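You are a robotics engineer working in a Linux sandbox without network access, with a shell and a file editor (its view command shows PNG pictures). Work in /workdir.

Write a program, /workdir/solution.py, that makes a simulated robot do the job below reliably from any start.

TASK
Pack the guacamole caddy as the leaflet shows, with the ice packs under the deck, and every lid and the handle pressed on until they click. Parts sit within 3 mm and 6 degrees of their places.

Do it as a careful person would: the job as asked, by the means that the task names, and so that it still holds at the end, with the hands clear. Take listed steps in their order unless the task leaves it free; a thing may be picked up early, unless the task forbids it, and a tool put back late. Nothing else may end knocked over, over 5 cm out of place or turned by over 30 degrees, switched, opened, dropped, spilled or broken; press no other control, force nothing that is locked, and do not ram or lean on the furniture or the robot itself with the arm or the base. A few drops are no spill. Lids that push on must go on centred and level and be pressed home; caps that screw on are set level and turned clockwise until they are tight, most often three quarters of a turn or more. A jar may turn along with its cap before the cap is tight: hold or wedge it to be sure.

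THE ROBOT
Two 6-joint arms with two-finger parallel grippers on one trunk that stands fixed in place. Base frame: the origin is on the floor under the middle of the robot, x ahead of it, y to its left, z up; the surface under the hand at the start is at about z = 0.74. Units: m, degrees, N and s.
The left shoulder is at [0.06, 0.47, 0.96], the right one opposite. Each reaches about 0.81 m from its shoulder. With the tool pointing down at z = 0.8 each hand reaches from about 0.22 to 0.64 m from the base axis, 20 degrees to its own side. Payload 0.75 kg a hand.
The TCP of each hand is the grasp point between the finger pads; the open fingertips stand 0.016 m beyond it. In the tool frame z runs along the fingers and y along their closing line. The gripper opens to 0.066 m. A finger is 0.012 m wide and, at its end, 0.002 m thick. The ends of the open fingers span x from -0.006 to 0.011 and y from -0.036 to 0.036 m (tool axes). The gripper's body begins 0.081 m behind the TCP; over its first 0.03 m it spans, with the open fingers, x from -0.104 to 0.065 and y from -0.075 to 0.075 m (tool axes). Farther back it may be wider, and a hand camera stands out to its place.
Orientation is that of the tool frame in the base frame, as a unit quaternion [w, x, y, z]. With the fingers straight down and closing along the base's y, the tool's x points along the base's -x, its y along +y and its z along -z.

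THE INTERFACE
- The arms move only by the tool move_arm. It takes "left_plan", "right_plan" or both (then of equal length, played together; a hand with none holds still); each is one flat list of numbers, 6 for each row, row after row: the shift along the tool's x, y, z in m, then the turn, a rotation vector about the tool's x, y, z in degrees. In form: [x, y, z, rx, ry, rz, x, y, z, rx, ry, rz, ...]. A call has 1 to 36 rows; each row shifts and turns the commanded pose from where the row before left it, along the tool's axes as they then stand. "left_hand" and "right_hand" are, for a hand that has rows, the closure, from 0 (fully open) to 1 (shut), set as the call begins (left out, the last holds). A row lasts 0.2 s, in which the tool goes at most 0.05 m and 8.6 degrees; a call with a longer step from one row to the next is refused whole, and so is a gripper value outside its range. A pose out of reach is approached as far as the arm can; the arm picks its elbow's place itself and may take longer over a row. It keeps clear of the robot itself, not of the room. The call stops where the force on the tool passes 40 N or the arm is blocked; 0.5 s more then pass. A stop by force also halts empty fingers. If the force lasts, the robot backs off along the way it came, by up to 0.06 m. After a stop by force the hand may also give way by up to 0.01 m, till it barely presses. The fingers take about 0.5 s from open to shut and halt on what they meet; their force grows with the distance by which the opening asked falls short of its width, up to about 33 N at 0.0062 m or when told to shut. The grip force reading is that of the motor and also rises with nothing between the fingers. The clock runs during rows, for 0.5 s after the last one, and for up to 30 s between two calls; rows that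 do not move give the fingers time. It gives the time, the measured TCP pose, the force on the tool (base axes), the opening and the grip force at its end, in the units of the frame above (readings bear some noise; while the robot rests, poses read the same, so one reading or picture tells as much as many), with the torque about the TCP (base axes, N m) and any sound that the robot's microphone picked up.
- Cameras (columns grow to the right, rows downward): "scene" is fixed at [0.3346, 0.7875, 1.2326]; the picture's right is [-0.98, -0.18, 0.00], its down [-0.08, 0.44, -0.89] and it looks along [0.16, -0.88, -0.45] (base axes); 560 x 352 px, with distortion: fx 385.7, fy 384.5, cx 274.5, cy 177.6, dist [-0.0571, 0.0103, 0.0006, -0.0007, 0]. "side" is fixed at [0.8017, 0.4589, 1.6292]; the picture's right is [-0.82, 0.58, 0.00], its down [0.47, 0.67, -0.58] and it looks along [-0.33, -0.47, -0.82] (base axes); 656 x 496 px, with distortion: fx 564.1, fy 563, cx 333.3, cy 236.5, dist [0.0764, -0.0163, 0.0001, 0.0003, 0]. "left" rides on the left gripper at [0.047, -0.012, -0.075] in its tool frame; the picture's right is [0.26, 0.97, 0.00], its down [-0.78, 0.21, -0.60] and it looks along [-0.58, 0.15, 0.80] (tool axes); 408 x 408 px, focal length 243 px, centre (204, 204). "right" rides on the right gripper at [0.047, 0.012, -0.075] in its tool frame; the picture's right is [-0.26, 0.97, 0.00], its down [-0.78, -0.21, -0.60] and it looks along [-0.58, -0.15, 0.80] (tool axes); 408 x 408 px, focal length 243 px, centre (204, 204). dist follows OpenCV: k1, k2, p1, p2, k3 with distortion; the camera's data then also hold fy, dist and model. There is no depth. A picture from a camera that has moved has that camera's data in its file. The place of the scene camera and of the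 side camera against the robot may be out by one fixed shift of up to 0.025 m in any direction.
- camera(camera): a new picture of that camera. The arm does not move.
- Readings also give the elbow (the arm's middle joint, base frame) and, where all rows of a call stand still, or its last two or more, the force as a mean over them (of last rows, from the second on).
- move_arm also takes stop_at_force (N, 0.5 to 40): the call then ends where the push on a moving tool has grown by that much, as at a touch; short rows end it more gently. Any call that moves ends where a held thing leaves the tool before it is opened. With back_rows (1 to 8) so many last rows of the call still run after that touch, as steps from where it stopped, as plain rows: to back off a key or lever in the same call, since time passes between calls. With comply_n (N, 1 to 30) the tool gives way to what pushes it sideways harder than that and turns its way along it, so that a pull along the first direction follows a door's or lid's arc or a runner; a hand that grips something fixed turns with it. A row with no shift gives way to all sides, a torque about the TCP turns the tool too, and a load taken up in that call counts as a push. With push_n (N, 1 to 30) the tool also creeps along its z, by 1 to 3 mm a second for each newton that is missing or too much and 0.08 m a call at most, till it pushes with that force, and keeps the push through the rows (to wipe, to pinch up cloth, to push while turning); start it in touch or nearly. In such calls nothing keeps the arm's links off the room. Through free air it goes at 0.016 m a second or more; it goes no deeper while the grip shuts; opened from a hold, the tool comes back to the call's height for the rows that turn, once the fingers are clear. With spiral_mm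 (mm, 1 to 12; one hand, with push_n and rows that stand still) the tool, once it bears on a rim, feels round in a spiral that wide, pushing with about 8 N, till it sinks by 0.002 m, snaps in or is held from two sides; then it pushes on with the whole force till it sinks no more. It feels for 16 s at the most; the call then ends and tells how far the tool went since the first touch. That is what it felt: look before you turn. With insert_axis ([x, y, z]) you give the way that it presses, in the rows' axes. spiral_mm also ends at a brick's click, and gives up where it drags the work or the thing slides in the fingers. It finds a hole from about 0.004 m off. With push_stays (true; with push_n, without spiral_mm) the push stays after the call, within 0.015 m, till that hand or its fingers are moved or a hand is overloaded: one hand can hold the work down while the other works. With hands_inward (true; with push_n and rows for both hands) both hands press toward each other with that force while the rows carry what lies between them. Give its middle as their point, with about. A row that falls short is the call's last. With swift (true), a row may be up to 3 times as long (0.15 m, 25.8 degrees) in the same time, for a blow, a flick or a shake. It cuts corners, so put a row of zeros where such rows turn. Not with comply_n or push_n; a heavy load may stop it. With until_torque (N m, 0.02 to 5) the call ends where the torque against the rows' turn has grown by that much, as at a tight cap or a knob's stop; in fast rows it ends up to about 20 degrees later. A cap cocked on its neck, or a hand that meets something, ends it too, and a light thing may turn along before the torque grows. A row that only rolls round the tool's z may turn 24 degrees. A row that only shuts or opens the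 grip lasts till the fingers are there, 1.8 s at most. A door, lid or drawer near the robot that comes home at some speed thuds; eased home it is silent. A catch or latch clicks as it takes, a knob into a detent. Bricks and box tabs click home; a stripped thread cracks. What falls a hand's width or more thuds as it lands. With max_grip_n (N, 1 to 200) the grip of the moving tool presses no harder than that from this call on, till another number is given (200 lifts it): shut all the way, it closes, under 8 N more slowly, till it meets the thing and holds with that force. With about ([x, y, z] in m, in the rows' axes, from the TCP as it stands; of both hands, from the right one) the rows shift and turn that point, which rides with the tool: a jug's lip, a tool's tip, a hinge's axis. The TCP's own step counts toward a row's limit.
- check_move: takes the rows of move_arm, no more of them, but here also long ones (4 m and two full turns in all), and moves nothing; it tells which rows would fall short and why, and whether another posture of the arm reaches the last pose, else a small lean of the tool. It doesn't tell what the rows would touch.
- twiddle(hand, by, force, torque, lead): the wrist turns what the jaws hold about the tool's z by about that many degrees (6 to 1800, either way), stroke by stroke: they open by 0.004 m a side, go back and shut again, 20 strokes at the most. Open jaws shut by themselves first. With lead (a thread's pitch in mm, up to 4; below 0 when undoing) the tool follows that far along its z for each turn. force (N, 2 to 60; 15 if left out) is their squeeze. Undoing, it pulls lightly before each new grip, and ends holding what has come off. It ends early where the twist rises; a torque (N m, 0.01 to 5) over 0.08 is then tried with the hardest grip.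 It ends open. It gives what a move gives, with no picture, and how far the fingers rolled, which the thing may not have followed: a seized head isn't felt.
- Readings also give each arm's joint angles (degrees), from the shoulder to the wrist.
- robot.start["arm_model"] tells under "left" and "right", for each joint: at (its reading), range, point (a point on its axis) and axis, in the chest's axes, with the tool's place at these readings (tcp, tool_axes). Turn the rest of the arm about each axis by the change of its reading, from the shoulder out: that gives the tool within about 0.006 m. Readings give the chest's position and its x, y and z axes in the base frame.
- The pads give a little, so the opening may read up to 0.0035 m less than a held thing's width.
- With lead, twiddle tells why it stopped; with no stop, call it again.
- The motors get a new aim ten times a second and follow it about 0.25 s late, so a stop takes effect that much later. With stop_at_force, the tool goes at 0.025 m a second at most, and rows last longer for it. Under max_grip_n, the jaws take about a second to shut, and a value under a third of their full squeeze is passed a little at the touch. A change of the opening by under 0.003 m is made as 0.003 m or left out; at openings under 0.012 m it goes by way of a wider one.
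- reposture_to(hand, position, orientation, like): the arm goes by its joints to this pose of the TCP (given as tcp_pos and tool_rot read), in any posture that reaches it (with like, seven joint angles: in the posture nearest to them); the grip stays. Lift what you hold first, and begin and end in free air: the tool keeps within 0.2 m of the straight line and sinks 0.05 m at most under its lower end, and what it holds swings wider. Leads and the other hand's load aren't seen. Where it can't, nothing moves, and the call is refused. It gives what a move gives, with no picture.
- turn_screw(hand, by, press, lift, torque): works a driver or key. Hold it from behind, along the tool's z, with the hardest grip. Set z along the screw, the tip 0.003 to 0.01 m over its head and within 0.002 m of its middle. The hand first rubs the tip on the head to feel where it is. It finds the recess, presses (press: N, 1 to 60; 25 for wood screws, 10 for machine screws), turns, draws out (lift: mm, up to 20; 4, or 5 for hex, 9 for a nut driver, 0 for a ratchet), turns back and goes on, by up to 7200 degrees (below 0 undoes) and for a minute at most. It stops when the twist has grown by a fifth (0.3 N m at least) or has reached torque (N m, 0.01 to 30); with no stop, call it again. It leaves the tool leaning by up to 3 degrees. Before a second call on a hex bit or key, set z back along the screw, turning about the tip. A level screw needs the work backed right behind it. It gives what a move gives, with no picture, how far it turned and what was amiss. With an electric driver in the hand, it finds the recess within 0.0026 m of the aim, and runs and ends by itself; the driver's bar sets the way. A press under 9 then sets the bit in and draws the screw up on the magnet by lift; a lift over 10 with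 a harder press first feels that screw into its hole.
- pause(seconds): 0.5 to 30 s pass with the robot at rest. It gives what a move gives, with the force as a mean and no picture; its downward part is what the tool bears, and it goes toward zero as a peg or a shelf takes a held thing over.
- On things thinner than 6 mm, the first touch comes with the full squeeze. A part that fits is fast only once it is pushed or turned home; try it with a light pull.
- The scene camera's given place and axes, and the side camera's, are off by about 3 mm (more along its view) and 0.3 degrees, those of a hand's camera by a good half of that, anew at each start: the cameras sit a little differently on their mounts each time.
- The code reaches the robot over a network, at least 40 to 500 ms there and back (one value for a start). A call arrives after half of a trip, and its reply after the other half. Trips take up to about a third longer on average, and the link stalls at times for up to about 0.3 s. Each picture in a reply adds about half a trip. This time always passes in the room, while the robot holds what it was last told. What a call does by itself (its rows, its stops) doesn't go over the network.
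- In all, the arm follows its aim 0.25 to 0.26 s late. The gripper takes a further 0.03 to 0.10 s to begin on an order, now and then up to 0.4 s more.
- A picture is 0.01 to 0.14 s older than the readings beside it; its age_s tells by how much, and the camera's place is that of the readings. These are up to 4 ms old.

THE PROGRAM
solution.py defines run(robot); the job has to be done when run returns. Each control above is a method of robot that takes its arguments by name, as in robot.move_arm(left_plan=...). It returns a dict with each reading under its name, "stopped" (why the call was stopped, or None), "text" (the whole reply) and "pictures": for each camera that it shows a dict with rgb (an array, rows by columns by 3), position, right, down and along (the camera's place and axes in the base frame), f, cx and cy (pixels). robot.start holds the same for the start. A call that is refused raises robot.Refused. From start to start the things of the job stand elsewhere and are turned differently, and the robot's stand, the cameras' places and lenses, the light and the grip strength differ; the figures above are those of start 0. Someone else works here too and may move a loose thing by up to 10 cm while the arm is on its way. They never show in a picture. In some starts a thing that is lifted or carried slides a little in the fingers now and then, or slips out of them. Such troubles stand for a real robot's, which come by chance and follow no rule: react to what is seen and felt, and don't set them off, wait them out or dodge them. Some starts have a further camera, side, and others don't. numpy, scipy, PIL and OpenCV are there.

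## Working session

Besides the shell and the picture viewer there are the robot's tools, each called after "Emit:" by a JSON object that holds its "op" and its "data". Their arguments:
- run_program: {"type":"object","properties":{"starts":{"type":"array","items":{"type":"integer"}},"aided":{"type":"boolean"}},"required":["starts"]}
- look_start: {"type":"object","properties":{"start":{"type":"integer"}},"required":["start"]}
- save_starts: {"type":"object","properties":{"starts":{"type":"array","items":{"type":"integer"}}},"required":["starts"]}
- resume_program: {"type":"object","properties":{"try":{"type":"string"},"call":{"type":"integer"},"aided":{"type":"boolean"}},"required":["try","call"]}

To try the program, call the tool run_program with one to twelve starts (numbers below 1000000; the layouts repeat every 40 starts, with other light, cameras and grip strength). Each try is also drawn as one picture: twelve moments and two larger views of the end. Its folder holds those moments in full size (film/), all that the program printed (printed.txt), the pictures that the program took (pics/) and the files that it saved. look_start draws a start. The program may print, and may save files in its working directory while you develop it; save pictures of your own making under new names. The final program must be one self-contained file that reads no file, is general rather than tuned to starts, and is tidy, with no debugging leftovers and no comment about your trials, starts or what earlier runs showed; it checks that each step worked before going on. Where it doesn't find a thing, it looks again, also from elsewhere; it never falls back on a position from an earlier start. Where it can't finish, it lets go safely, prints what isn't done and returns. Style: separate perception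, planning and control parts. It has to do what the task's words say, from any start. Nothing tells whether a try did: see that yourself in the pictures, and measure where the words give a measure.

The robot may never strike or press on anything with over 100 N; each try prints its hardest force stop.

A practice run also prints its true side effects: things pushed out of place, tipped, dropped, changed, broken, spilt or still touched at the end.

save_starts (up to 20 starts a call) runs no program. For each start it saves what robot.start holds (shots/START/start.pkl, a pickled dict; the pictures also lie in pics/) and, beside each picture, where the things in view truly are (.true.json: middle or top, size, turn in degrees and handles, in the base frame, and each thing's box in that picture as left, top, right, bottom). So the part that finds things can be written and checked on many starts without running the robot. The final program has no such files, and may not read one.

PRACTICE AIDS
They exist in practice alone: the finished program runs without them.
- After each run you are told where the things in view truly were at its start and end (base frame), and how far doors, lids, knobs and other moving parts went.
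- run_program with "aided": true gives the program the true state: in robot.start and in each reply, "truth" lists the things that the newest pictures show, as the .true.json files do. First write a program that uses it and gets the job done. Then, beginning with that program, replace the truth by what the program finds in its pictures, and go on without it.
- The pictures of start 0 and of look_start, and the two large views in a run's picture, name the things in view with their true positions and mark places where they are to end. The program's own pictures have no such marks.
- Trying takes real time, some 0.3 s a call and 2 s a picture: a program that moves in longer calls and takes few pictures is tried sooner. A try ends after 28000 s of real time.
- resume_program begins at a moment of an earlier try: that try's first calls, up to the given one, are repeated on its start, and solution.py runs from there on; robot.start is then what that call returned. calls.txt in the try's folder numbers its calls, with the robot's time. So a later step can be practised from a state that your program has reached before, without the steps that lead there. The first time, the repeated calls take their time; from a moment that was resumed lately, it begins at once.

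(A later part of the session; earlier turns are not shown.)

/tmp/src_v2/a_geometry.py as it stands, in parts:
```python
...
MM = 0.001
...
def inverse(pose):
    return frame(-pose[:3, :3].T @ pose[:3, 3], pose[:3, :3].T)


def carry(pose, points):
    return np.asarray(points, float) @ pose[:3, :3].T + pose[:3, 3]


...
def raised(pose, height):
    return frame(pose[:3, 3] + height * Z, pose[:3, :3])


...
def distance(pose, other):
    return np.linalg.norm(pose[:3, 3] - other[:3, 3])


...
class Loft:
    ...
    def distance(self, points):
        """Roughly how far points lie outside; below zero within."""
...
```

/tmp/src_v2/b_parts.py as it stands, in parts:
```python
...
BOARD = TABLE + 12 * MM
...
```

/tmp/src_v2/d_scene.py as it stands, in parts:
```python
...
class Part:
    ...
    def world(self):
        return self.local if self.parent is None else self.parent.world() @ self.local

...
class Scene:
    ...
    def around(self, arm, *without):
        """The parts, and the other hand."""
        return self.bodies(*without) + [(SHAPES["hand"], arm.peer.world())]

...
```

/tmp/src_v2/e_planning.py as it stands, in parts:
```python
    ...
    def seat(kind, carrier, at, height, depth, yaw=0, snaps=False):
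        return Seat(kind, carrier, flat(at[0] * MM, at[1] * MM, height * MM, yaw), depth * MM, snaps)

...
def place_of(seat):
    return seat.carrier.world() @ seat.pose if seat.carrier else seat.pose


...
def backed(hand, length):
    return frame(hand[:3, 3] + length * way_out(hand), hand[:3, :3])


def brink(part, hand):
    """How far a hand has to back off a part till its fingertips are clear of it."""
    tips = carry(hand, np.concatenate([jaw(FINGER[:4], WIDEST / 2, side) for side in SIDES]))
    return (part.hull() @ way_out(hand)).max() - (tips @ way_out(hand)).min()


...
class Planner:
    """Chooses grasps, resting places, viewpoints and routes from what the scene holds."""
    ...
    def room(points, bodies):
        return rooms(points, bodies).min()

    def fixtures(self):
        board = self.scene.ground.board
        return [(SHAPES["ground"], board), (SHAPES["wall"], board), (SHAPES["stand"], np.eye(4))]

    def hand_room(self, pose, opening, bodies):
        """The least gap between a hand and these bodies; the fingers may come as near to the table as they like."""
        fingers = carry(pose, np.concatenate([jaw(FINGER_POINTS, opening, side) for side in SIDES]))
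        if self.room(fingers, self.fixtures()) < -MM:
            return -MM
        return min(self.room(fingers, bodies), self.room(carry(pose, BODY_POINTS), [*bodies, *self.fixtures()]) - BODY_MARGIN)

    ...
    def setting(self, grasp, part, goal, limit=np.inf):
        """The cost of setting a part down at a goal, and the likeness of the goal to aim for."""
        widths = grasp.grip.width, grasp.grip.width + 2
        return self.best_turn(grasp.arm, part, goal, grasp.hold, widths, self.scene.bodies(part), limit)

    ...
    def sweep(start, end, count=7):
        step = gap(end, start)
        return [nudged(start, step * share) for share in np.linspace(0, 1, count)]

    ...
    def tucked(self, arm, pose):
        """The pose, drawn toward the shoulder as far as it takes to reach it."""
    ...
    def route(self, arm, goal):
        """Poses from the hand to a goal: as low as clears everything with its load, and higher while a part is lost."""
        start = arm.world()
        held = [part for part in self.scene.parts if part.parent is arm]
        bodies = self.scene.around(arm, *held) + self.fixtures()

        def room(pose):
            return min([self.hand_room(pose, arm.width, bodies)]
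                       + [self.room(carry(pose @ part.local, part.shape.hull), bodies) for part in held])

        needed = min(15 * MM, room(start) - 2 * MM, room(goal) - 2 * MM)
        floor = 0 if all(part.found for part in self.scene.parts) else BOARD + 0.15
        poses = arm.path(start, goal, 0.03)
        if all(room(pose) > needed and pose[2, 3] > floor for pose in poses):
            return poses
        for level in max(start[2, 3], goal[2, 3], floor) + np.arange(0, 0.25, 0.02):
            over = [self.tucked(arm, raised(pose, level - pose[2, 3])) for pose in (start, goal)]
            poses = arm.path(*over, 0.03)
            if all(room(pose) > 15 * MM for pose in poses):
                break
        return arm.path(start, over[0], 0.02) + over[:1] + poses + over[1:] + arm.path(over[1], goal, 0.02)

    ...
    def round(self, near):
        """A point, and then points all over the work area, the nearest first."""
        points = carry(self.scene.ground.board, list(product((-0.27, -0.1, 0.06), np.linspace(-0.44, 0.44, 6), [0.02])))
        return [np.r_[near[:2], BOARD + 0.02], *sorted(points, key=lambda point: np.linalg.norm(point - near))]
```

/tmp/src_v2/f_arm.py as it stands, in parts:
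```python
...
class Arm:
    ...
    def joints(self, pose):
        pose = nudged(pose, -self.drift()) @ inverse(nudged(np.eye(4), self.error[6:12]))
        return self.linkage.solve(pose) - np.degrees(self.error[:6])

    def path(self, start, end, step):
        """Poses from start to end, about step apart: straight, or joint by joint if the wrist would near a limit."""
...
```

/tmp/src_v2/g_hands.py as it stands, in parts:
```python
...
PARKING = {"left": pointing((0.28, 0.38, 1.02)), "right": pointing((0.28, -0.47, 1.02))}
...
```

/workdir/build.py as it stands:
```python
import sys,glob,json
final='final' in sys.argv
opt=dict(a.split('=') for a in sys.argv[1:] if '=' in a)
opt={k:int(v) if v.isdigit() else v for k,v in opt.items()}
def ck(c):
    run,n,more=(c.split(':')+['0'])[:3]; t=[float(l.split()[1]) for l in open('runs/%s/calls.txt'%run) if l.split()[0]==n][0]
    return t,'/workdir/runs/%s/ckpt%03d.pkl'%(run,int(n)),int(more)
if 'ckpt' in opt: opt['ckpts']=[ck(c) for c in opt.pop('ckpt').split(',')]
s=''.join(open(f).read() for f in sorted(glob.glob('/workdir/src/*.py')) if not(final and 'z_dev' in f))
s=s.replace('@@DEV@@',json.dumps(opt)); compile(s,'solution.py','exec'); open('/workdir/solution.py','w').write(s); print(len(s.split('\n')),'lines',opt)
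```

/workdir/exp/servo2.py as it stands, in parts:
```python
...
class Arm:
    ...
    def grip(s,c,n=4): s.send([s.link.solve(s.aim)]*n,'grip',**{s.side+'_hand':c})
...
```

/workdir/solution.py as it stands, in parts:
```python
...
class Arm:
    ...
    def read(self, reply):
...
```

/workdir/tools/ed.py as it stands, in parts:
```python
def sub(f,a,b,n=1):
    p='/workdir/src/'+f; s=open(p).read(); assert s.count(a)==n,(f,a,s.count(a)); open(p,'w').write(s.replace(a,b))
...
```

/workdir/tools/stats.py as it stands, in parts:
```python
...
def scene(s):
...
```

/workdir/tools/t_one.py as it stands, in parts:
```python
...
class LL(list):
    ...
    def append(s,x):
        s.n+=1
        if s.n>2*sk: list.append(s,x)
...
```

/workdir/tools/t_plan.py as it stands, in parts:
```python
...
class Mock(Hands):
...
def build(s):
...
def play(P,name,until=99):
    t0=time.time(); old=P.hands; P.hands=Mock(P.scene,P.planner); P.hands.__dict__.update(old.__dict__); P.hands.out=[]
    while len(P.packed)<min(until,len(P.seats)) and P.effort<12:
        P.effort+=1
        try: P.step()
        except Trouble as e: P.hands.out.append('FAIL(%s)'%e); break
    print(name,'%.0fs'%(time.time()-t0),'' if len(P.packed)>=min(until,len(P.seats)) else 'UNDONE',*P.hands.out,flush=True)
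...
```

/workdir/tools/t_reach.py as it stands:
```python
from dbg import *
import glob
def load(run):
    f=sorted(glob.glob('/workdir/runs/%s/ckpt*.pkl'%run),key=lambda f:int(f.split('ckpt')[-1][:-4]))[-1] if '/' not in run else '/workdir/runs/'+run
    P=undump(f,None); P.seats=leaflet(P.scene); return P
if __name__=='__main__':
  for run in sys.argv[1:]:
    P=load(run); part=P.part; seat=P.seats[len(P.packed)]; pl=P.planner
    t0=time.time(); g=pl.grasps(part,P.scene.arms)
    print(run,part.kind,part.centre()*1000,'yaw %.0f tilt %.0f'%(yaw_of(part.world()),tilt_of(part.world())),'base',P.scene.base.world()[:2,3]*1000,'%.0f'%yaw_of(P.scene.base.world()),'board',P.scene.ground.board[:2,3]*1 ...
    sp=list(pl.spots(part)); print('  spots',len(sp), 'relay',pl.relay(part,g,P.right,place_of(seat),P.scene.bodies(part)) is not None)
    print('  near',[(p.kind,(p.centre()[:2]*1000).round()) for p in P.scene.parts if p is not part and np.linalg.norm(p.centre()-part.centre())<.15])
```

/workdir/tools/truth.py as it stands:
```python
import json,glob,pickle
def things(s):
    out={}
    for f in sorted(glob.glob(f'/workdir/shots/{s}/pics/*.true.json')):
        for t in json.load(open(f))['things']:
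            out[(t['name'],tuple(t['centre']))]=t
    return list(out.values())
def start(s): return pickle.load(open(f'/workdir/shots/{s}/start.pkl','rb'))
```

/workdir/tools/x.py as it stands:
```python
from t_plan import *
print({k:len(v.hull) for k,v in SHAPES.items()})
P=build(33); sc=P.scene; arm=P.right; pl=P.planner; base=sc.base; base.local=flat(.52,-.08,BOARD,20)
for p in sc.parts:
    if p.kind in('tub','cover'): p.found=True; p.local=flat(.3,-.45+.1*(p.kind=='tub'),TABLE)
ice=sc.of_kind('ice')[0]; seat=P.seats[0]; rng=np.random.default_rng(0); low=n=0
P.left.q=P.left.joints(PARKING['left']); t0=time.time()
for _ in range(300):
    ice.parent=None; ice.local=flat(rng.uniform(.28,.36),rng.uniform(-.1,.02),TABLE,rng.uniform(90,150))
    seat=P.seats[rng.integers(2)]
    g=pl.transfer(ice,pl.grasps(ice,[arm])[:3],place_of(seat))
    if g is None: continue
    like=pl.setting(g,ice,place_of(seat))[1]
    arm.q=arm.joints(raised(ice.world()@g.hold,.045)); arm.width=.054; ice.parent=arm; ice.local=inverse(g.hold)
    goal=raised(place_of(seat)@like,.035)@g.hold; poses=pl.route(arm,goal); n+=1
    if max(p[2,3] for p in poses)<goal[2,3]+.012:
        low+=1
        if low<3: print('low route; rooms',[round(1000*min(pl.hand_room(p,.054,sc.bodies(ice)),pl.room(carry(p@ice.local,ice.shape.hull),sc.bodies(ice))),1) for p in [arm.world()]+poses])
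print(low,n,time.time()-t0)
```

```bash
cd /workdir && cat src/g_hands.py
```

```text
# ======================================================================
# Control: taking, carrying and setting parts
# ======================================================================


class Trouble(Exception):
    """A step did not work out; the text says what was seen or felt."""


LOOSE, SETTLED = spread(5, 1, 1, 5), spread(1, 1, 1, 1)
PARKING = {"left": pointing((0.28, 0.38, 1.02)), "right": pointing((0.28, -0.47, 1.02))}
SQUEEZE = {kind: 18 for kind in ("tub", *CUP_HOLES)}
WEIGHTS = {"ice": 1.2, "deck": 1.8, "tub": 2.5, "handle": 1.2}
# Where to aim, against the middle of a seat, as one attempt follows another.
PROBES = np.array([(0, 0, 0)] * 3 + [(1, 1, 0), (-1, -1, 0), (1, -1, 0), (-1, 1, 0)]) * MM
HOVER = 4 * MM
NEAR, FAR = (0.16, 0.22, 0.28), (0.2, 0.25, 0.3)


def misfit(part, goal):
    """How far a part's foot is off a goal sideways, at the worse end."""
    return np.linalg.norm((carry(part.world(), part.ends()) - carry(goal, part.ends()))[:, :2], axis=1).max()


def above(part, goal):
    return (part.world() - goal)[2, 3]


def fault(part, seat):
    """What is wrong with the way that a part sits in its seat; None if nothing is."""
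    local = inverse(place_of(seat)) @ part.world()
    aside, high = np.hypot(*local[:2, 3]) / MM, local[2, 3] / MM
    askew = max(tilt_of(local), abs(wrap(yaw_of(local), part.period)) if part.period else 0)
    if aside > 3.5 or abs(high) > (1.7 if part.kind == "ice" else 2.4) or askew > 4:
        return f"the {part.kind} sits {aside:.1f} mm aside, {high:.1f} mm high and {askew:.0f} degrees askew"
    return None


class Hands:
    """The moves of both hands, each checked by the cameras and the readings."""

    def __init__(self, scene, planner):
        self.scene, self.planner = scene, planner
        self.load = self.last = self.grasp = self.bite = None

    def check(self, arm):
        stopped = arm.stopped
        if stopped:
            arm.move(np.zeros((2, 6)))
        if self.load and self.grasp.arm is arm and arm.width < self.bite - min(4 * MM, self.bite / 2):
            part, self.load = self.load, None
            self.scene.lose(part)
            arm.friction.weigh(0)
            self.lift(arm, 50 * MM)
            raise Trouble(f"the {part.kind} left the fingers")
        if stopped:
            self.scene.jolt(arm.world()[:3, 3])
            raise Trouble(f"the {arm.side} hand was stopped: {stopped}")

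    def travel(self, arm, goal):
        arm.follow(self.planner.route(arm, goal))
        self.check(arm)

    def lift(self, arm, height):
        arm.glide(self.planner.tucked(arm, raised(arm.world(), height)), 8 * MM)
        self.check(arm)

    def back_off(self, arm, part):
        arm.glide(self.planner.tucked(arm, backed(arm.world(), brink(part, arm.world()) + 45 * MM)), 8 * MM)
        self.check(arm)

    def park(self, arm):
        if distance(arm.world(), PARKING[arm.side]) > 0.06:
            self.travel(arm, PARKING[arm.side])

    def sight(self, arm, part):
        """Takes a picture, and tells whether a part was made out in it."""
        view = self.scene.look(arm)
        if part.found and part.seen_in is not view:
            self.scene.recover(view, part)
        return part.seen_in is view

    def visit(self, arm, point, ranges, views):
        """Takes a free hand's camera to a side of a point that these views don't show; gives that hand, or None."""
        if self.load:
            arm = self.grasp.arm.peer
        else:
            self.park(arm.peer)
        pose = self.planner.fresh_viewpoint(arm, point, ranges, views)
        if pose is None:
            return None
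        if arm.width < WIDEST - 3 * MM:
            self.lift(arm, 20 * MM)
            arm.jaws(WIDEST)
        self.travel(arm, pose)
        return arm

    def inspect(self, part, point, thorough):
        """Looks for a lost part around a point, from three sides if there is a hint of it or if told to be thorough."""
        scene, last, views = self.scene, part.world(), []
        for ranges in (FAR, NEAR, NEAR):
            if arm := self.visit(self.planner.nearer(point), point, ranges, views):
                views.append(scene.look(arm))
                hints = [place for place in scene.patches(views[-1], part) if np.linalg.norm(place - point) < 0.15]
                if part.found:
                    point = part.centre()
                elif hints:
                    point = min(hints, key=lambda place: np.linalg.norm(place - point))
                elif len(views) == 1 and not thorough:
                    return
        scene.lose(part, last)
        if views:
            scene.rummage(views, part, point)

    def seek(self, part):
        """Makes sure where a part is, if that is in doubt: looks where it was, and then all over."""
        if part.missed:
            point = part.centre()
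            if arm := self.visit(self.planner.nearer(point), point, NEAR, []):
                self.sight(arm, part)
            if part.missed:
                self.scene.lose(part)
        for count, point in enumerate(self.planner.round(part.centre())):
            if not part.found:
                self.inspect(part, point, count == 0)
        if not part.found:
            raise Trouble(f"the {part.kind} is nowhere to be seen")

    def settle(self, arm, goal, focus, size, within):
        """Trims a hand's pose by its readings."""
        for _ in range(4):
            step = gap(goal @ frame(focus), arm.world() @ frame(focus))
            if np.linalg.norm(step * [1, 1, 0.3, size / 2, size / 2, size]) < within:
                break
            arm.trim(goal, focus, size)
            self.check(arm)

    def fumble(self, part, grasp, what):
        """Gives up a grasp that has gone wrong."""
        grasp.arm.jaws(grasp.grip.opening * MM)
        self.back_off(grasp.arm, part)
        self.scene.shake(part, LOOSE)
        self.scene.jolt(part.centre())
        part.fumbles.append(grasp.hold)
        raise Trouble(what)

    def seize(self, part, grasp):
        """Closes a hand on a part, looking twice on the way in."""
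        arm, grip, planned = grasp.arm, grasp.grip, part.world()
        self.park(arm.peer)
        arm.jaws(grip.opening * MM)
        depth = brink(part, planned @ grasp.hold)
        self.travel(arm, backed(planned @ grasp.hold, depth + 50 * MM))
        self.scene.loosen(part)
        seen = False
        for height in (depth + 8 * MM, 0):
            seen |= self.sight(arm, part)
            if part.missed or not (seen or height):
                self.scene.lose(part)
                raise Trouble(f"the {part.kind} is not where it was")
            if (np.abs(gap(part.world(), planned)) > spread(15, 15, 12, 12)).any():
                raise Trouble(f"the {part.kind} has moved")
            arm.glide(backed(part.world() @ grasp.hold, height), 8 * MM)
            self.check(arm)
            self.scene.shake(part, SETTLED)
        self.settle(arm, part.world() @ grasp.hold, 0 * Z, 0.03, 1.2 * MM)
        short = (arm.world() - part.world() @ grasp.hold)[:3, 3] @ way_out(arm.world())
        if short > 5 * MM:
            self.fumble(part, grasp, f"the fingers met something {short / MM:.0f} mm short of the {part.kind}")
        arm.jaws(0, SQUEEZE.get(part.kind, 200))
        if not -5 * MM < arm.width - grip.width * MM < 3 * MM:
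            self.fumble(part, grasp, f"the fingers closed to {arm.width / MM:.0f} mm on the {part.kind}")
        part.fumbles.clear()
        self.load = self.last = part
        self.grasp, self.bite, arm.clicked = grasp, arm.width, False
        arm.friction.weigh(WEIGHTS.get(part.kind, 0.5))
        self.scene.pinch(part, arm, grasp.hold)

    def take(self, part, grasp):
        self.seize(part, grasp)
        self.lift(grasp.arm, 45 * MM)
        self.scene.slip(part)
        self.sight(grasp.arm, part)

    def release(self, parent=None, play=7):
        """Opens the fingers by so many millimetres, and draws them up and away."""
        part, (_, arm, grip, _), self.load = self.load, self.grasp, None
        self.scene.attach(part, parent)
        self.scene.shake(part, SETTLED)
        arm.friction.weigh(0)
        arm.jaws((grip.width + (3 if part.kind == "ice" else play)) * MM)
        self.back_off(arm, part)

    def watch(self, carrier, goal):
        """Lets the other hand's camera look on, as long as it is in doubt how the load stands to its carrier."""
        part, arm, base = self.load, self.grasp.arm.peer, self.scene.base
        if base.missed:
            self.scene.shake(base, LOOSE)
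        for _ in range(3):
            doubtful = part.doubt(self.scene.between(part, carrier)) > 0.7 * MM
            if not doubtful or (pose := self.planner.lookout(arm, part, carrier)) is None:
                break
            if arm.width < WIDEST - 3 * MM:
                arm.jaws(WIDEST)
            if distance(pose, arm.world()) > MM:
                self.travel(arm, pose)
            self.sight(arm, part)
        if base.missed or misfit(part, goal()) > 25 * MM:
            self.lift(arm.peer, 40 * MM)
            raise Trouble(f"the place for the {part.kind} is not where it was")

    def align(self, carrier, goal, height):
        """Brings the load over its goal, till a picture shows that it is there."""
        part, arm = self.load, self.grasp.arm
        for _ in range(5):
            self.settle(arm, raised(goal(), height) @ inverse(part.local), part.local[:3, 3], part.size, 0.5 * MM)
            self.scene.slip(part, 0.3)
            self.sight(arm, part)
            self.watch(carrier, goal)
            if misfit(part, goal()) < (1.3 if part.kind == "handle" else 0.7) * MM:
                return

    def sink(self, goal, mouth):
        """Lowers the load onto its goal in short steps, till it is there or sticks. Below mouth it is guided."""
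        part, arm, stalls = self.load, self.grasp.arm, 0
        left = above(part, goal)
        while left > 0.5 * MM:
            aim = raised(goal, max(left - 6 * MM, -MM)) @ inverse(part.local)
            arm.trim(aim, part.local[:3, 3], part.size, True, 2 * stalls)
            self.check(arm)
            before, left = left, above(part, goal)
            if before - left < MM:
                stalls += 1
                if left < 1.5 * MM or stalls > (3 if left < mouth else misfit(part, goal) < 1.2 * MM):
                    break

    def snap(self, goal):
        """Presses the load on, harder each time, till it has clicked. Without a click it must at least be home."""
        part, arm = self.load, self.grasp.arm
        for newtons in (9, 14, 20, 26, 32):
            if not arm.clicked:
                arm.press(newtons, part.world()[:3, 3])
                self.check(arm)
        return arm.clicked or above(part, goal) < 0.5 * MM

    def approach(self, place, depth):
        """Brings the load to just over a place, and gives the likeness of the place that it is turned to."""
        part, grasp = self.load, self.grasp
        like = self.planner.setting(grasp._replace(hold=inverse(part.local)), part, place())[1]
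        if like is None:
            like = self.planner.setting(grasp, part, place())[1]
        if like is None:
            raise Trouble(f"the {part.kind} can't be brought there as it is held")
        self.park(grasp.arm.peer)
        self.travel(grasp.arm, raised(place() @ like, depth + 30 * MM) @ inverse(part.local))
        self.scene.slip(part)
        self.sight(grasp.arm, part)
        return like

    def set_down(self, spot):
        """Puts the load on the table. If it can't be stood there squarely, it has to be found anew."""
        part, arm = self.load, self.grasp.arm
        goal = spot @ self.approach(lambda: spot, 0)
        arm.glide(raised(goal, HOVER) @ inverse(part.local), 8 * MM)
        self.sink(goal, np.inf)
        if tilt_of(goal) > 1 or above(part, goal) > 8 * MM:
            self.release(play=16)
            return self.scene.lose(part)
        self.release()
        self.scene.stand(part, 2 * SETTLED)
        self.sight(arm, part)

    def attempt(self, seat, goal):
        """Lowers the load into a seat once, and tells whether it went home."""
        part, arm, near = self.load, self.grasp.arm, min(seat.depth / 3, 3 * MM)
        arm.glide(raised(goal(), seat.depth + HOVER) @ inverse(part.local), 8 * MM)
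        self.check(arm)
        if seat.snaps:
            self.watch(seat.carrier, goal)
        self.align(seat.carrier, goal, seat.depth + HOVER)
        self.sink(goal(), seat.depth - 3 * MM)
        self.scene.shake(self.scene.base, spread(1, 0, 0, 0.4))
        if seat.snaps:
            return (arm.clicked or above(part, goal()) < seat.depth - 2.5 * MM) and self.snap(goal())
        if part.kind == "ice" and near < above(part, goal()) < seat.depth + HOVER:
            arm.grope()
            self.scene.shake(self.scene.base, spread(4, 0, 0, 1.5))
            self.check(arm)
            if above(part, goal()) < near:
                self.scene.tie(part, seat.carrier, inverse(seat.carrier.world()) @ goal(), 1)
        return above(part, goal()) < near

    def insert(self, seat):
        """Sets the load into a seat, lifting it for another attempt if it catches on the edge, and lets go.

        A part that was pressed in vain may have swung far in the fingers, so the other hand then looks at it."""
        part = self.load
        self.scene.shake(self.scene.base, spread(0.5, 0, 0, 0.2))
        like = self.approach(lambda: place_of(seat), seat.depth)
        self.watch(seat.carrier, lambda: place_of(seat) @ like)
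        for probe in PROBES:
            if self.attempt(seat, lambda: place_of(seat) @ frame(probe) @ like):
                return self.release(self.scene.base)
            self.scene.slip(part, 4 if seat.snaps else 1)
        raise Trouble(f"the {part.kind} sticks {above(part, place_of(seat)) / MM:.0f} mm above its place")

    def seated(self, part, seat):
        """Whether a part that isn't held is in its seat: by its look, or by the click if the seat has a catch."""
        if seat.snaps:
            return self.grasp.arm.clicked and self.last is part and distance(part.world(), place_of(seat)) < 8 * MM
        return not fault(part, seat)

    def verify(self, part, seat):
        """Makes sure that a part sits in its seat, and notes that it does."""
        arm, scene = self.grasp.arm, self.scene
        scene.attach(part, scene.base)
        if seat.snaps and arm.clicked:
            yaw = yaw_of(inverse(place_of(seat)) @ part.world())
            scene.tie(part, seat.carrier, seat.pose @ flat(0, 0, 0, yaw - wrap(yaw, part.period or 1)), 0.3)
            return
        seen = self.sight(arm, part)
        for _ in range(2):
            if not seen or fault(part, seat):
                scene.shake(part, SETTLED)
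                seen = self.visit(arm, part.centre(), NEAR, [scene.views[arm]]) and self.sight(arm, part)
        if not seen:
            scene.lose(part)
            raise Trouble(f"the {part.kind} is not to be seen in its place")
        if fault(part, seat):
            raise Trouble(fault(part, seat))
        scene.level(part, seat.carrier, seat.pose[2, 3])

    def draw(self, base, grasp, goal):
        """Slides the base over the board by its wall."""
        arm = grasp.arm
        self.seize(base, grasp)
        poses = [raised(pose, 1.5 * MM) for pose in self.planner.sweep(base.world(), goal, 18)] + [goal]
        arm.follow([pose @ inverse(base.local) for pose in poses], touching=True)
        self.check(arm)
        self.release()
        self.scene.stand(base, LOOSE / 2)
        self.sight(arm, base)

    def slide(self, part, touch, goal):
        """Slides a flat part along with the tips of the shut fingers."""
        arm, step = touch.arm, (goal[:3, 3] - part.centre()) * [1, 1, 0]
        self.park(arm.peer)
        arm.jaws(WIDEST)
        self.travel(arm, backed(part.world() @ touch.hold, 80 * MM))
        self.sight(arm, part)
        arm.jaws(0)
        start = part.world() @ touch.hold
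        arm.glide(start, 8 * MM)
        if distance(arm.world(), start) > 8 * MM:
            self.fumble(part, touch, f"the fingers don't get onto the {part.kind}")
        arm.follow([frame(step * share) @ start for share in np.r_[0, 0, 0:1.2:10j]], push=5)
        self.check(arm)
        self.lift(arm, 70 * MM)
        self.scene.lose(part)
        self.scene.jolt(part.centre())
```

```bash
cd /workdir/tools && cat > e.py <<'EOF'
from ed import *
sub('e_planning.py', '''        needed = min(15 * MM, room(start) - 2 * MM, room(goal) - 2 * MM)
        floor = 0 if all(part.found for part in self.scene.parts) else BOARD + 0.15
        poses = arm.path(start, goal, 0.03)
        if all(room(pose) > needed and pose[2, 3] > floor for pose in poses):
            return poses
''', '''        needed = np.clip(min(room(start), room(goal)) - 2 * MM, 5 * MM, 15 * MM)
        floor = 0 if all(part.found for part in self.scene.parts) else BOARD + 0.15
        if all(room(pose) > needed and pose[2, 3] > floor for pose in arm.path(start, goal, 2 * needed)):
            return arm.path(start, goal, 0.03)
''')
EOF
python e.py && cd .. && python build.py && cd tools && python x.py
```

```text
2526 lines {}
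{'board': 412, 'ground': 1580, 'wall': 836, 'stand': 2686, 'hand': 346, 'base': 318, 'deck': 412, 'ice': 72, 'tub': 138, 'cover': 108, 'lid': 72, 'shaker': 72, 'handle': 268, 'red': 152, 'purple': 152, 'green': 152, 'yellow': 152}
0 140 103.85751819610596
```

```bash
cd /workdir/tools && cat t_plan.py | head -70 && cat ../src/h_task.py
```

```text
from dbg import *
import truth as T
from t_reach import load
class G(Ground):
    def __init__(s,b): s.board=b; s.bare=s.GRID[...,0]>b[0,3]-.39
def desc(g): return '%s%.0f/%.0f'%(g.arm.side[0],np.degrees(np.arccos(-g.hold[2,2])),g.cost)
class Mock(Hands):
    out=[]
    def seek(s,p): pass
    def take(s,p,g): s.load=s.last=p; s.grasp=g; s.out.append(p.kind[:3]+':'+desc(g)); g.arm.clicked=False
    def set_down(s,spot):
        p=s.load; s.load=None; tip=tilt_of(spot); s.out[-1]+='>%s'%spot[:2,3].round(2)+('t%.0f'%tip if tip>1 else '')
        po=spot@frame(rot=turn(Y,90*round(tip/90)-tip)); p.local=raised(po,TABLE-carry(po,p.shape.points)[:,2].min()); p.parent=None
    def insert(s,seat):
        p=s.load; s.load=None; p.parent=s.scene.base; p.local=inverse(p.parent.world())@place_of(seat)
        if s.scene.crowds(p,p.world()): s.out.append('CROWDS')
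    def slide(s,p,t,goal): s.out.append('slide%s:%s'%((goal-p.world())[:2,3].round(3),desc(t))); p.local=goal; p.parent=None
    def verify(s,p,seat): pass
    def draw(s,b,g,goal): s.out.append('base%s%.0f:%s'%((goal-b.world())[:2,3].round(2),yaw_of(goal),desc(g))); b.local=goal
def build(s):
    st=T.start(s); f=Fake(st); f.Refused=KeyError; P=Packer(f); sc=P.scene
    ts=T.things(s); dk=[t for t in ts if 'deck' in t['name']][0]['centre']; sc.ground=G(flat(dk[0]-.06,dk[1]-.295,.74))
    ts=[t for t in ts if kind_of(t) not in(None,'base','board')]+[dict(name='caddy',centre=[dk[0]-.03,dk[1]-.295,.7805],tilt=0,yaw=-90)]
    for t in ts:
        k=kind_of(t); p=next(p for p in sc.of_kind(k) if not p.found); po=sc.resting(p,*t['centre'][:2],t['yaw']+(90 if k in('deck','base','handle') else 0))[0]
        if k=='deck': po[2,3]=.761
        p.local=po; p.found=True
    return P
def play(P,name,until=99):
    t0=time.time(); old=P.hands; P.hands=Mock(P.scene,P.planner); P.hands.__dict__.update(old.__dict__); P.hands.out=[]
    while len(P.packed)<min(until,len(P.seats)) and P.effort<12:
        P.effort+=1
        try: P.step()
        except Trouble as e: P.hands.out.append('FAIL(%s)'%e); break
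    print(name,'%.0fs'%(time.time()-t0),'' if len(P.packed)>=min(until,len(P.seats)) else 'UNDONE',*P.hands.out,flush=True)
if __name__=='__main__':
  for s in sys.argv[1:]:
    if s.isdigit():
        P=build(int(s)); miss=[p.kind for p in P.scene.parts if not p.found]
        if miss: print(s,'no truth',miss); continue
        play(P,s)
    else:
        P=load(s); print(s,'lost',[p.kind for p in P.scene.parts if not p.found],'load',P.hands.load and P.hands.load.kind,'part',P.part and (P.part.kind,P.part.centre()*1000,tilt_of(P.part.world()))); play(P,s,len(P.packed)+2)


# ======================================================================
# The job
# ======================================================================

PATIENCE = 32
SURVEY = {"left": [(0.225, 0.06, 1.08, 0, 0), (0.43, 0.06, 1.0, -10, 18), (0.48, 0.27, 1.0, 0, 14), (0.26, 0.33, 1.05, 0, 0)],
          "right": [(0.26, -0.45, 1.05, 0, 0), (0.48, -0.46, 1.0, 0, 14), (0.46, -0.2, 1.0, 10, 14), (0.225, -0.2, 1.08, 0, 0)]}


class Packer:
    """Works through the leaflet, one step at a time; each step starts from whatever the last one left."""

    def __init__(self, robot):
        self.robot, self.left, self.right = robot, Arm(robot, "left"), Arm(robot, "right")
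        self.left.peer, self.right.peer = self.right, self.left
        self.scene = Scene([self.left, self.right])
        self.planner = Planner(self.scene)
        self.hands = Hands(self.scene, self.planner)
        self.seats, self.packed = leaflet(self.scene), []
        self.part, self.berth, self.absent = None, None, []
        self.effort = self.tries = 0

    def survey(self):
        views = []
        for arm in self.scene.arms:
            for x, y, z, azimuth, pitch in SURVEY[arm.side]:
                arm.glide(self.planner.tucked(arm, pointing((x, y, z), azimuth, pitch)), 0.04)
                views.append(View(arm, arm.picture()))
        self.scene.open_with(views)

    def loose(self):
        return [part for part in self.scene.parts if part not in (self.scene.base, self.hands.load, *self.packed)]

    def account(self):
        """Finds the parts whose place is in doubt. One that was sought in vain waits till it is needed."""
        self.hands.seek(self.scene.base)
        for part in self.loose():
            if not self.hands.load and part not in self.absent:
                try:
                    self.hands.seek(part)
                except Trouble:
                    self.absent.append(part)
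                    raise

    def adrift(self):
        """Whether the base is away from where it is to be packed."""
        pose = self.scene.base.world()
        return self.berth is None or distance(pose, self.berth) > 25 * MM or abs(yaw_of(inverse(self.berth) @ pose)) > 8

    def foresee(self, kind):
        """About where the next part of a kind will sit, once the base is berthed and the parts below it are in."""
        if kind == "base":
            return self.berth if self.adrift() else self.scene.base.world()
        seat = next(seat for seat in self.seats[len(self.packed):] + self.seats if seat.kind == kind)
        return self.foresee(seat.carrier.kind) @ seat.pose

    def staging(self, part, reserved=()):
        """How to put a part on the table, as upright as can be and handy for the right hand; None if there is no way."""
        base, goal, bodies = self.scene.base, self.foresee(part.kind), []
        if part is self.part and not self.adrift():
            goal, bodies = place_of(self.seats[len(self.packed)]), self.scene.bodies(part)
        grasps = [self.hands.grasp] if self.hands.load is part else self.planner.grasps(part, self.scene.arms)
        reserved = [*reserved, *[(base.shape, pose) for pose in self.planner.sweep(base.world(), self.foresee("base"))]]
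        plans = (self.planner.relay(part, grasps, self.right, goal, bodies, tip, reserved)
                 for tip in TIPS.get(part.kind, [0]))
        return next((plan for plan in plans if plan), None)

    def stage(self, part, plan):
        if self.hands.load is not part:
            self.hands.take(part, plan.grasp)
        self.hands.set_down(plan.spot)

    def supposing(self, part, places):
        """How a part could be put on the table if some parts stood at other places, or with None were gone."""
        before = self.scene.save()
        for other, place in places.items():
            other.parent, other.local, other.found = None, other.world() if place is None else place, place is not None
        plan = self.staging(part)
        self.scene.restore(before)
        return plan

    def move_neighbour(self, part):
        """Clears away a part that hinders putting this one on the table, alone or with others; False if there is none."""
        near = [other for other in self.loose() if other.found and other is not part
                and (distance(other.world(), part.world()) < 0.12 + other.size or other.hull()[:, 2].min() < BOARD - 5 * MM)]
        near.sort(key=lambda other: distance(other.world(), part.world()))
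        for group in [[other] for other in near] + [near]:
            if plan := self.supposing(part, dict.fromkeys(group)):
                hands = [(SHAPES["hand"], pose @ plan.grasp.hold) for pose in (part.world(), plan.spot)]
                needed = [(part.shape, plan.spot), *hands]
                for other in sorted(group, key=lambda each: self.planner.room(each.hull(), needed)):
                    if plan := self.staging(other, needed):
                        self.stage(other, plan)
                        return True
        return False

    def slide_free(self, part):
        """Slides a flat part to where the fingers get round it; False if that can't be done."""
        touches = self.planner.grasps(part, self.scene.arms, TOUCHES)
        for pose in self.planner.slides(part) if touches else []:
            if (touch := self.planner.transfer(part, touches, pose)) and self.supposing(part, {part: pose}):
                self.hands.slide(part, touch, pose)
                return True
        return False

    def move_base(self, part):
        """Draws the base away from a part, and puts that on the table; False if that wouldn't help."""
        base = self.scene.base
        grasps = self.planner.grasps(base, [self.right])
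        for pose in self.planner.sidesteps(base, part):
            if (grasp := self.planner.transfer(base, grasps, pose)) and self.supposing(part, {base: pose}):
                self.hands.draw(base, grasp, pose)
                if plan := self.staging(part):
                    self.stage(part, plan)
                return True
        return False

    def shift(self, part):
        """Puts a part on the table, or takes a step toward that."""
        if plan := self.staging(part):
            self.stage(part, plan)
        elif not (self.slide_free(part) or self.move_neighbour(part) or self.move_base(part)):
            part.fumbles.clear()
            raise Trouble(f"the {part.kind} can't be reached")

    def put_aside(self):
        """Frees the hand that holds something."""
        part = self.hands.load
        if part is self.scene.base:
            self.hands.release()
            self.scene.stand(part)
        elif plan := self.staging(part):
            self.stage(part, plan)
        else:
            self.tries = 0
            raise Trouble(f"there is no room to put the {part.kind} down")

    def fetch_base(self):
        """One step toward having the base within the right hand's reach: clears a part away, or draws the base."""
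        base = self.scene.base
        self.berth, blocking = self.planner.berth(self.right, base)
        if self.adrift() and blocking:
            return self.shift(blocking[0])
        if self.adrift() and (grasp := self.planner.transfer(base, self.planner.grasps(base, [self.right]), self.berth)):
            self.hands.draw(base, grasp, self.berth)
        self.berth = base.world()

    def pick_up(self, part, seat):
        """Takes a part for its seat, or first puts it where it is easier to take from."""
        grasp = self.planner.transfer(part, self.planner.grasps(part, self.scene.arms), place_of(seat))
        if grasp is None:
            self.shift(part)
        elif grasp.cost > 11 and (plan := self.staging(part)) and plan.onward < grasp.cost - 2:
            self.stage(part, plan)
        else:
            self.tries = 0
            self.hands.take(part, grasp)

    def fill(self, seat):
        """One step toward filling a seat: brings a part into it, or nearer."""
        part = self.part = self.part or min((each for each in self.loose() if each.kind == seat.kind),
                                            key=lambda each: (not each.found, each.world()[0, 3]))
        if not self.hands.load:
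            self.hands.seek(part)
            if not self.hands.seated(part, seat):
                self.pick_up(part, seat)
                if not self.hands.load:
                    return
        if self.hands.load:
            self.tries += 1
            self.hands.insert(seat)
        self.hands.verify(part, seat)
        self.packed.append(part)
        self.part, self.effort = None, 0

    def step(self):
        if self.scene.ground is None:
            return self.survey()
        if self.hands.load and (self.hands.load is not self.part or self.tries >= 2):
            return self.put_aside()
        self.account()
        if self.adrift() and not self.hands.load:
            self.fetch_base()
        else:
            self.fill(self.seats[len(self.packed)])

    def work(self):
        while len(self.packed) < len(self.seats) and self.effort < PATIENCE:
            self.effort += 1
            try:
                self.step()
            except (Trouble, self.robot.Refused, np.linalg.LinAlgError) as trouble:
                print(f"Trying again: {trouble}")
                self.effort += 2

    def finish(self):
        """Leaves the hands empty and clear, and says what is left undone."""
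        for action in (self.put_aside, self.hands.release):
            if self.hands.load:
                with suppress(Trouble, self.robot.Refused):
                    action()
        for arm in self.scene.arms:
            with suppress(Trouble, self.robot.Refused):
                self.hands.park(arm)
        undone = [seat.kind for seat in self.seats[len(self.packed):]]
        print(f"Not packed: {', '.join(undone)}." if undone else "The caddy is packed.")


def run(robot):
    packer = Packer(robot)
    try:
        packer.work()
    finally:
        packer.finish()
```

```bash
cd /workdir/tools && cat > t_route.py <<'EOF'
from t_plan import *
stats=[]
def audit(s,arm,goal,name):
    pl=s.planner; t0=time.process_time(); poses=pl.route(arm,goal); dt=time.process_time()-t0
    held=[p for p in s.scene.parts if p.parent is arm]; bodies=s.scene.around(arm,*held)+pl.fixtures()
    def room(pose): return min([pl.hand_room(pose,arm.width,bodies)]+[pl.room(carry(pose@p.local,p.shape.points[::max(1,len(p.shape.points)//600)]),bodies) for p in held])
    al=[arm.world()]+poses; fine=[al[0]]
    for a,b in zip(al,al[1:]): fine+=Planner.sweep(a,b,int(distance(a,b)/.005)+2)[1:]
    r=np.array([room(p) for p in fine])*1000
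    stats.append((r.min(),r[0],r[-1],dt))
    if r.min()<min(r[0],r[-1],8)-1.5: print('  tight',name,'min %.1f at %d/%d start %.1f goal %.1f'%(r.min(),r.argmin(),len(r),r[0],r[-1]),flush=True)
    arm.q=arm.joints(goal)
class M2(Mock):
    def take(s,p,g):
        arm=g.arm; arm.peer.q=arm.peer.joints(PARKING[arm.peer.side]); arm.width=g.grip.opening*MM
        hand=p.world()@g.hold; audit(s,arm,backed(hand,brink(p,hand)+.05),'to '+p.kind)
        Mock.take(s,p,g); arm.width=g.grip.width*MM; arm.q=arm.joints(s.planner.tucked(arm,raised(hand,.045))); p.parent=arm; p.local=inverse(g.hold)
    def carry_to(s,place,depth):
        p,g=s.load,s.grasp; like=s.planner.setting(g,p,place)[1]
        audit(s,g.arm,raised(place@like,depth+.03)@g.hold,'with '+p.kind); return place@like@g.hold
    def leave(s,p,hand):
        arm=s.grasp.arm; arm.width+=.007; arm.q=arm.joints(s.planner.tucked(arm,backed(hand,brink(p,hand)+.045)))
    def set_down(s,spot):
        p=s.load; hand=s.carry_to(spot,0); Mock.set_down(s,spot); s.leave(p,hand)
    def insert(s,seat):
        p=s.load; hand=s.carry_to(place_of(seat),seat.depth); Mock.insert(s,seat); s.leave(p,hand)
import t_plan; t_plan.Mock=M2
for s in sys.argv[1:]:
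    P=build(int(s))
    if any(not p.found for p in P.scene.parts): print(s,'no truth'); continue
    for a in P.scene.arms: a.q=a.joints(PARKING[a.side])
    old=sys.stdout; play(P,s)
st=np.array(stats); print(len(st),'routes; least room',st[:,0].min().round(1),'time mean/max',st[:,3].mean().round(2),st[:,3].max().round(2))
EOF
(timeout 500 python t_route.py 0 3 7 > /tmp/r1.txt 2>&1 &) ; timeout 500 python t_route.py 33 12 28 > /tmp/r2.txt 2>&1; sleep 20; cut -c1-170 /tmp/r1.txt /tmp/r2.txt
```

```text
0 30s  tub:r5/3>[ 0.3  -0.37] cov:r0/3>[ 0.33 -0.52] base[-0.11 -0.03]20:r0/3 ice:l5/3>[0.33 0.02] ice:r5/6 ice:l0/3>[0.33 0.02] ice:r10/7 dec:l10/7>[0.31 0.11] dec:r25/8
3 33s  tub:l25/5>[ 0.3  -0.13] cov:r0/3>[ 0.33 -0.31] base[-0.11 -0.02]30:r10/4 ice:l0/3>[0.3  0.05] ice:r10/7 ice:l0/3>[0.33 0.08] ice:r21/9 dec:l5/8>[0.29 0.08] dec:r0/
7 32s  tub:r5/3>[ 0.33 -0.31] cov:r0/3>[ 0.33 -0.52] base[-0.11 -0.02]20:r0/3 ice:l0/3>[0.33 0.02] ice:r5/6 ice:l5/3>[0.33 0.02] ice:r15/7 dec:l10/7>[0.31 0.14] dec:r35/9
120 routes; least room 0.6 time mean/max 0.05 0.23
33 36s  tub:l20/4>[ 0.33 -0.1 ] cov:r0/3>[ 0.33 -0.49] base[-0.11 -0.03]20:r10/4 ice:l0/3>[0.3  0.05] ice:r5/7 ice:l0/3>[0.33 0.08] ice:r21/9 dec:l5/6>[0.3  0.11] dec:r15
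12 30s  tub:r10/4>[ 0.33 -0.31] cov:r0/2>[ 0.33 -0.52] base[-0.11 -0.02]20:r0/3 ice:l0/2>[0.33 0.02] ice:r5/6 ice:l0/3>[0.33 0.02] ice:r15/7 dec:l10/7>[0.31 0.14] dec:r35
28 31s  cov:r0/2>[ 0.33 -0.31] base[-0.1 -0. ]30:r0/3 ice:l0/2>[ 0.3  -0.01] ice:r5/7 ice:l7/3>[ 0.3  -0.04] ice:r15/8 tub:l15/4>[ 0.3 -0.1] dec:l10/8>[0.3  0.11] dec:r5/
120 routes; least room 0.6 time mean/max 0.05 0.21
```

```bash
cd /workdir/tools && sed -i 's/    if r.min()<min(r\[0\],r\[-1\],8)-1.5: print/    if r.min()<7: print/' t_route.py && (timeout 500 python t_route.py 3 > /tmp/r1.txt 2>&1 &) ; cd /workdir/tools; timeout 500 python t_route.py 33 > /tmp/r2.txt 2>&1; sleep 5; cut -c1-170 /tmp/r1.txt /tmp/r2.txt; grep -n '"base"' -A14 ../src/b_parts.py | head -50; grep -n '"ice"' -A4 ../src/b_parts.py
```

```text
  tight with ice min 0.6 at 88/90 start 31.8 goal 0.8
  tight with ice min 0.6 at 59/60 start 30.4 goal 0.6
3 34s  tub:l25/5>[ 0.3  -0.13] cov:r0/3>[ 0.33 -0.31] base[-0.11 -0.02]30:r10/4 ice:l0/3>[0.3  0.05] ice:r10/7 ice:l0/3>[0.33 0.08] ice:r21/9 dec:l5/8>[0.29 0.08] dec:r0/
40 routes; least room 0.6 time mean/max 0.04 0.14
  tight with ice min 0.6 at 88/90 start 33.0 goal 1.0
  tight with ice min 0.6 at 62/63 start 30.0 goal 0.6
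  tight with lid min 6.0 at 0/64 start 6.0 goal 30.0
33 35s  tub:l20/4>[ 0.33 -0.1 ] cov:r0/3>[ 0.33 -0.49] base[-0.11 -0.03]20:r10/4 ice:l0/3>[0.3  0.05] ice:r5/7 ice:l0/3>[0.33 0.08] ice:r21/9 dec:l5/6>[0.3  0.11] dec:r15
40 routes; least room 0.6 time mean/max 0.05 0.15
51:    "base": Shape(
52-        block(80, 131, 0, 57, "teal", r=8),
53-        block(77, 128, 4, 57, "teal", r=5, hollow=True, unseen=(0,)),
54-        *[rod(10.5, 25, 57, "teal", (0, s * SOCKET)) for s in SIDES],
55-        *[Loft([(28, 5.4), (54.5, 5.4), (57, 7.7)], "teal", (0, s * SOCKET, 0), hollow=True, creases=(1,), unseen=(0,))
56-          for s in SIDES],
57-        *[block(4.5, 14, 4, 44, "teal", (s * 72.5, t * 114), plain=True) for s in SIDES for t in SIDES]),
58-    "deck": Shape(
59-        block(76, 127, 0, 8, "white", r=6),
60-        *[rod(23.3, 0, 8, "white", at, hollow=True) for at in CUP_HOLES.values()],
61-        rod(12.6, 0, 8, "white", SHAKER_HOLE, hollow=True),
62-        block(55, 25, 0, 8, "white", TUB_SLOT, hollow=True)),
63-    "ice": Shape(Loft(bevel(0, 27.5, 55, 4.5, 4, top=False) + bevel(18, 27.5, 55, 4.5, 4), "blue")),
64-    "tub": Shape(Loft([(0, 23.5, 53.5, 4.5), (27, 23.5, 53.5, 4.5), (27.01, 27, 57, 7), (50, 27, 57, 7)], "cream",
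65-                      creases=(3,), unseen=(1,)),
--
81:KIT = ["base", "deck", "ice", "ice", "tub", "cover", *CUP_HOLES, "lid", "lid", "lid", "lid", "shaker", "handle"]
82-# The portion by whose colour a part is found, where that is not the whole of it.
83-MARKS = {"tub": Shape(block(25, 55, 44, 48, "avocado", r=4)), "shaker": Shape(rod(11.6, 10, 80, "orange")),
84-         "handle": Shape(bar(9, (0, -52, 135), (0, 52, 135), "teal"))}
85-# The turn after which a part looks the same; 0 for round ones.
86:PERIODS = {"deck": 360, "base": 180, "ice": 180, "tub": 180, "cover": 180, "handle": 180}
87-
88-# Corners of a finger and of its carriage in the tool's frame, with y from the pad outward.
89-FINGER = np.array([(7.6, 0.7, 16), (7.6, 2.8, 16), (-2, 0.7, 16), (-2, 2.8, 16),
90-                   (25, 3, -48), (21.5, 27, -48), (-30, 9, -48), (-30, 29, -48)]) * MM
91-CARRIAGE = np.array([(x, y, z) for x, y in ((27, 2), (27, 31), (-30, 8), (-30, 31)) for z in (-47, -75)]) * MM
92-
93-
94-def jaw(corners, opening, side):
95-    return (corners + opening / 2 * Y) * [1, side, 1]
63:    "ice": Shape(Loft(bevel(0, 27.5, 55, 4.5, 4, top=False) + bevel(18, 27.5, 55, 4.5, 4), "blue")),
64-    "tub": Shape(Loft([(0, 23.5, 53.5, 4.5), (27, 23.5, 53.5, 4.5), (27.01, 27, 57, 7), (50, 27, 57, 7)], "cream",
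65-                      creases=(3,), unseen=(1,)),
66-                 block(25, 55, 46, 50, "cream", r=5, hollow=True, unseen=(0,))),
67-    "cover": Shape(Loft([(0, 30.5, 60.5, 7.5)] + bevel(10, 30.5, 60.5, 7.5, 3), "lime"),
--
81:KIT = ["base", "deck", "ice", "ice", "tub", "cover", *CUP_HOLES, "lid", "lid", "lid", "lid", "shaker", "handle"]
82-# The portion by whose colour a part is found, where that is not the whole of it.
83-MARKS = {"tub": Shape(block(25, 55, 44, 48, "avocado", r=4)), "shaker": Shape(rod(11.6, 10, 80, "orange")),
84-         "handle": Shape(bar(9, (0, -52, 135), (0, 52, 135), "teal"))}
85-# The turn after which a part looks the same; 0 for round ones.
86:PERIODS = {"deck": 360, "base": 180, "ice": 180, "tub": 180, "cover": 180, "handle": 180}
87-
88-# Corners of a finger and of its carriage in the tool's frame, with y from the pad outward.
89-FINGER = np.array([(7.6, 0.7, 16), (7.6, 2.8, 16), (-2, 0.7, 16), (-2, 2.8, 16),
90-                   (25, 3, -48), (21.5, 27, -48), (-30, 9, -48), (-30, 29, -48)]) * MM
```

```bash
cd /workdir && python build.py final && cp solution.py /tmp/final_v3.py && rm -rf /tmp/src_v3 && cp -r src /tmp/src_v3 && diff /tmp/final_v2.py /tmp/final_v3.py; python -c "import ast;ast.parse(open('solution.py').read())"; df -h /workdir | tail -1
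```

```text
2324 lines {}
1425c1425
<         needed = min(15 * MM, room(start) - 2 * MM, room(goal) - 2 * MM)
---
>         needed = np.clip(min(room(start), room(goal)) - 2 * MM, 5 * MM, 15 * MM)
1427,1429c1427,1428
<         poses = arm.path(start, goal, 0.03)
<         if all(room(pose) > needed and pose[2, 3] > floor for pose in poses):
<             return poses
---
>         if all(room(pose) > needed and pose[2, 3] > floor for pose in arm.path(start, goal, 2 * needed)):
>             return arm.path(start, goal, 0.03)
/dev/vda        252G   15G   67G  18% /
```

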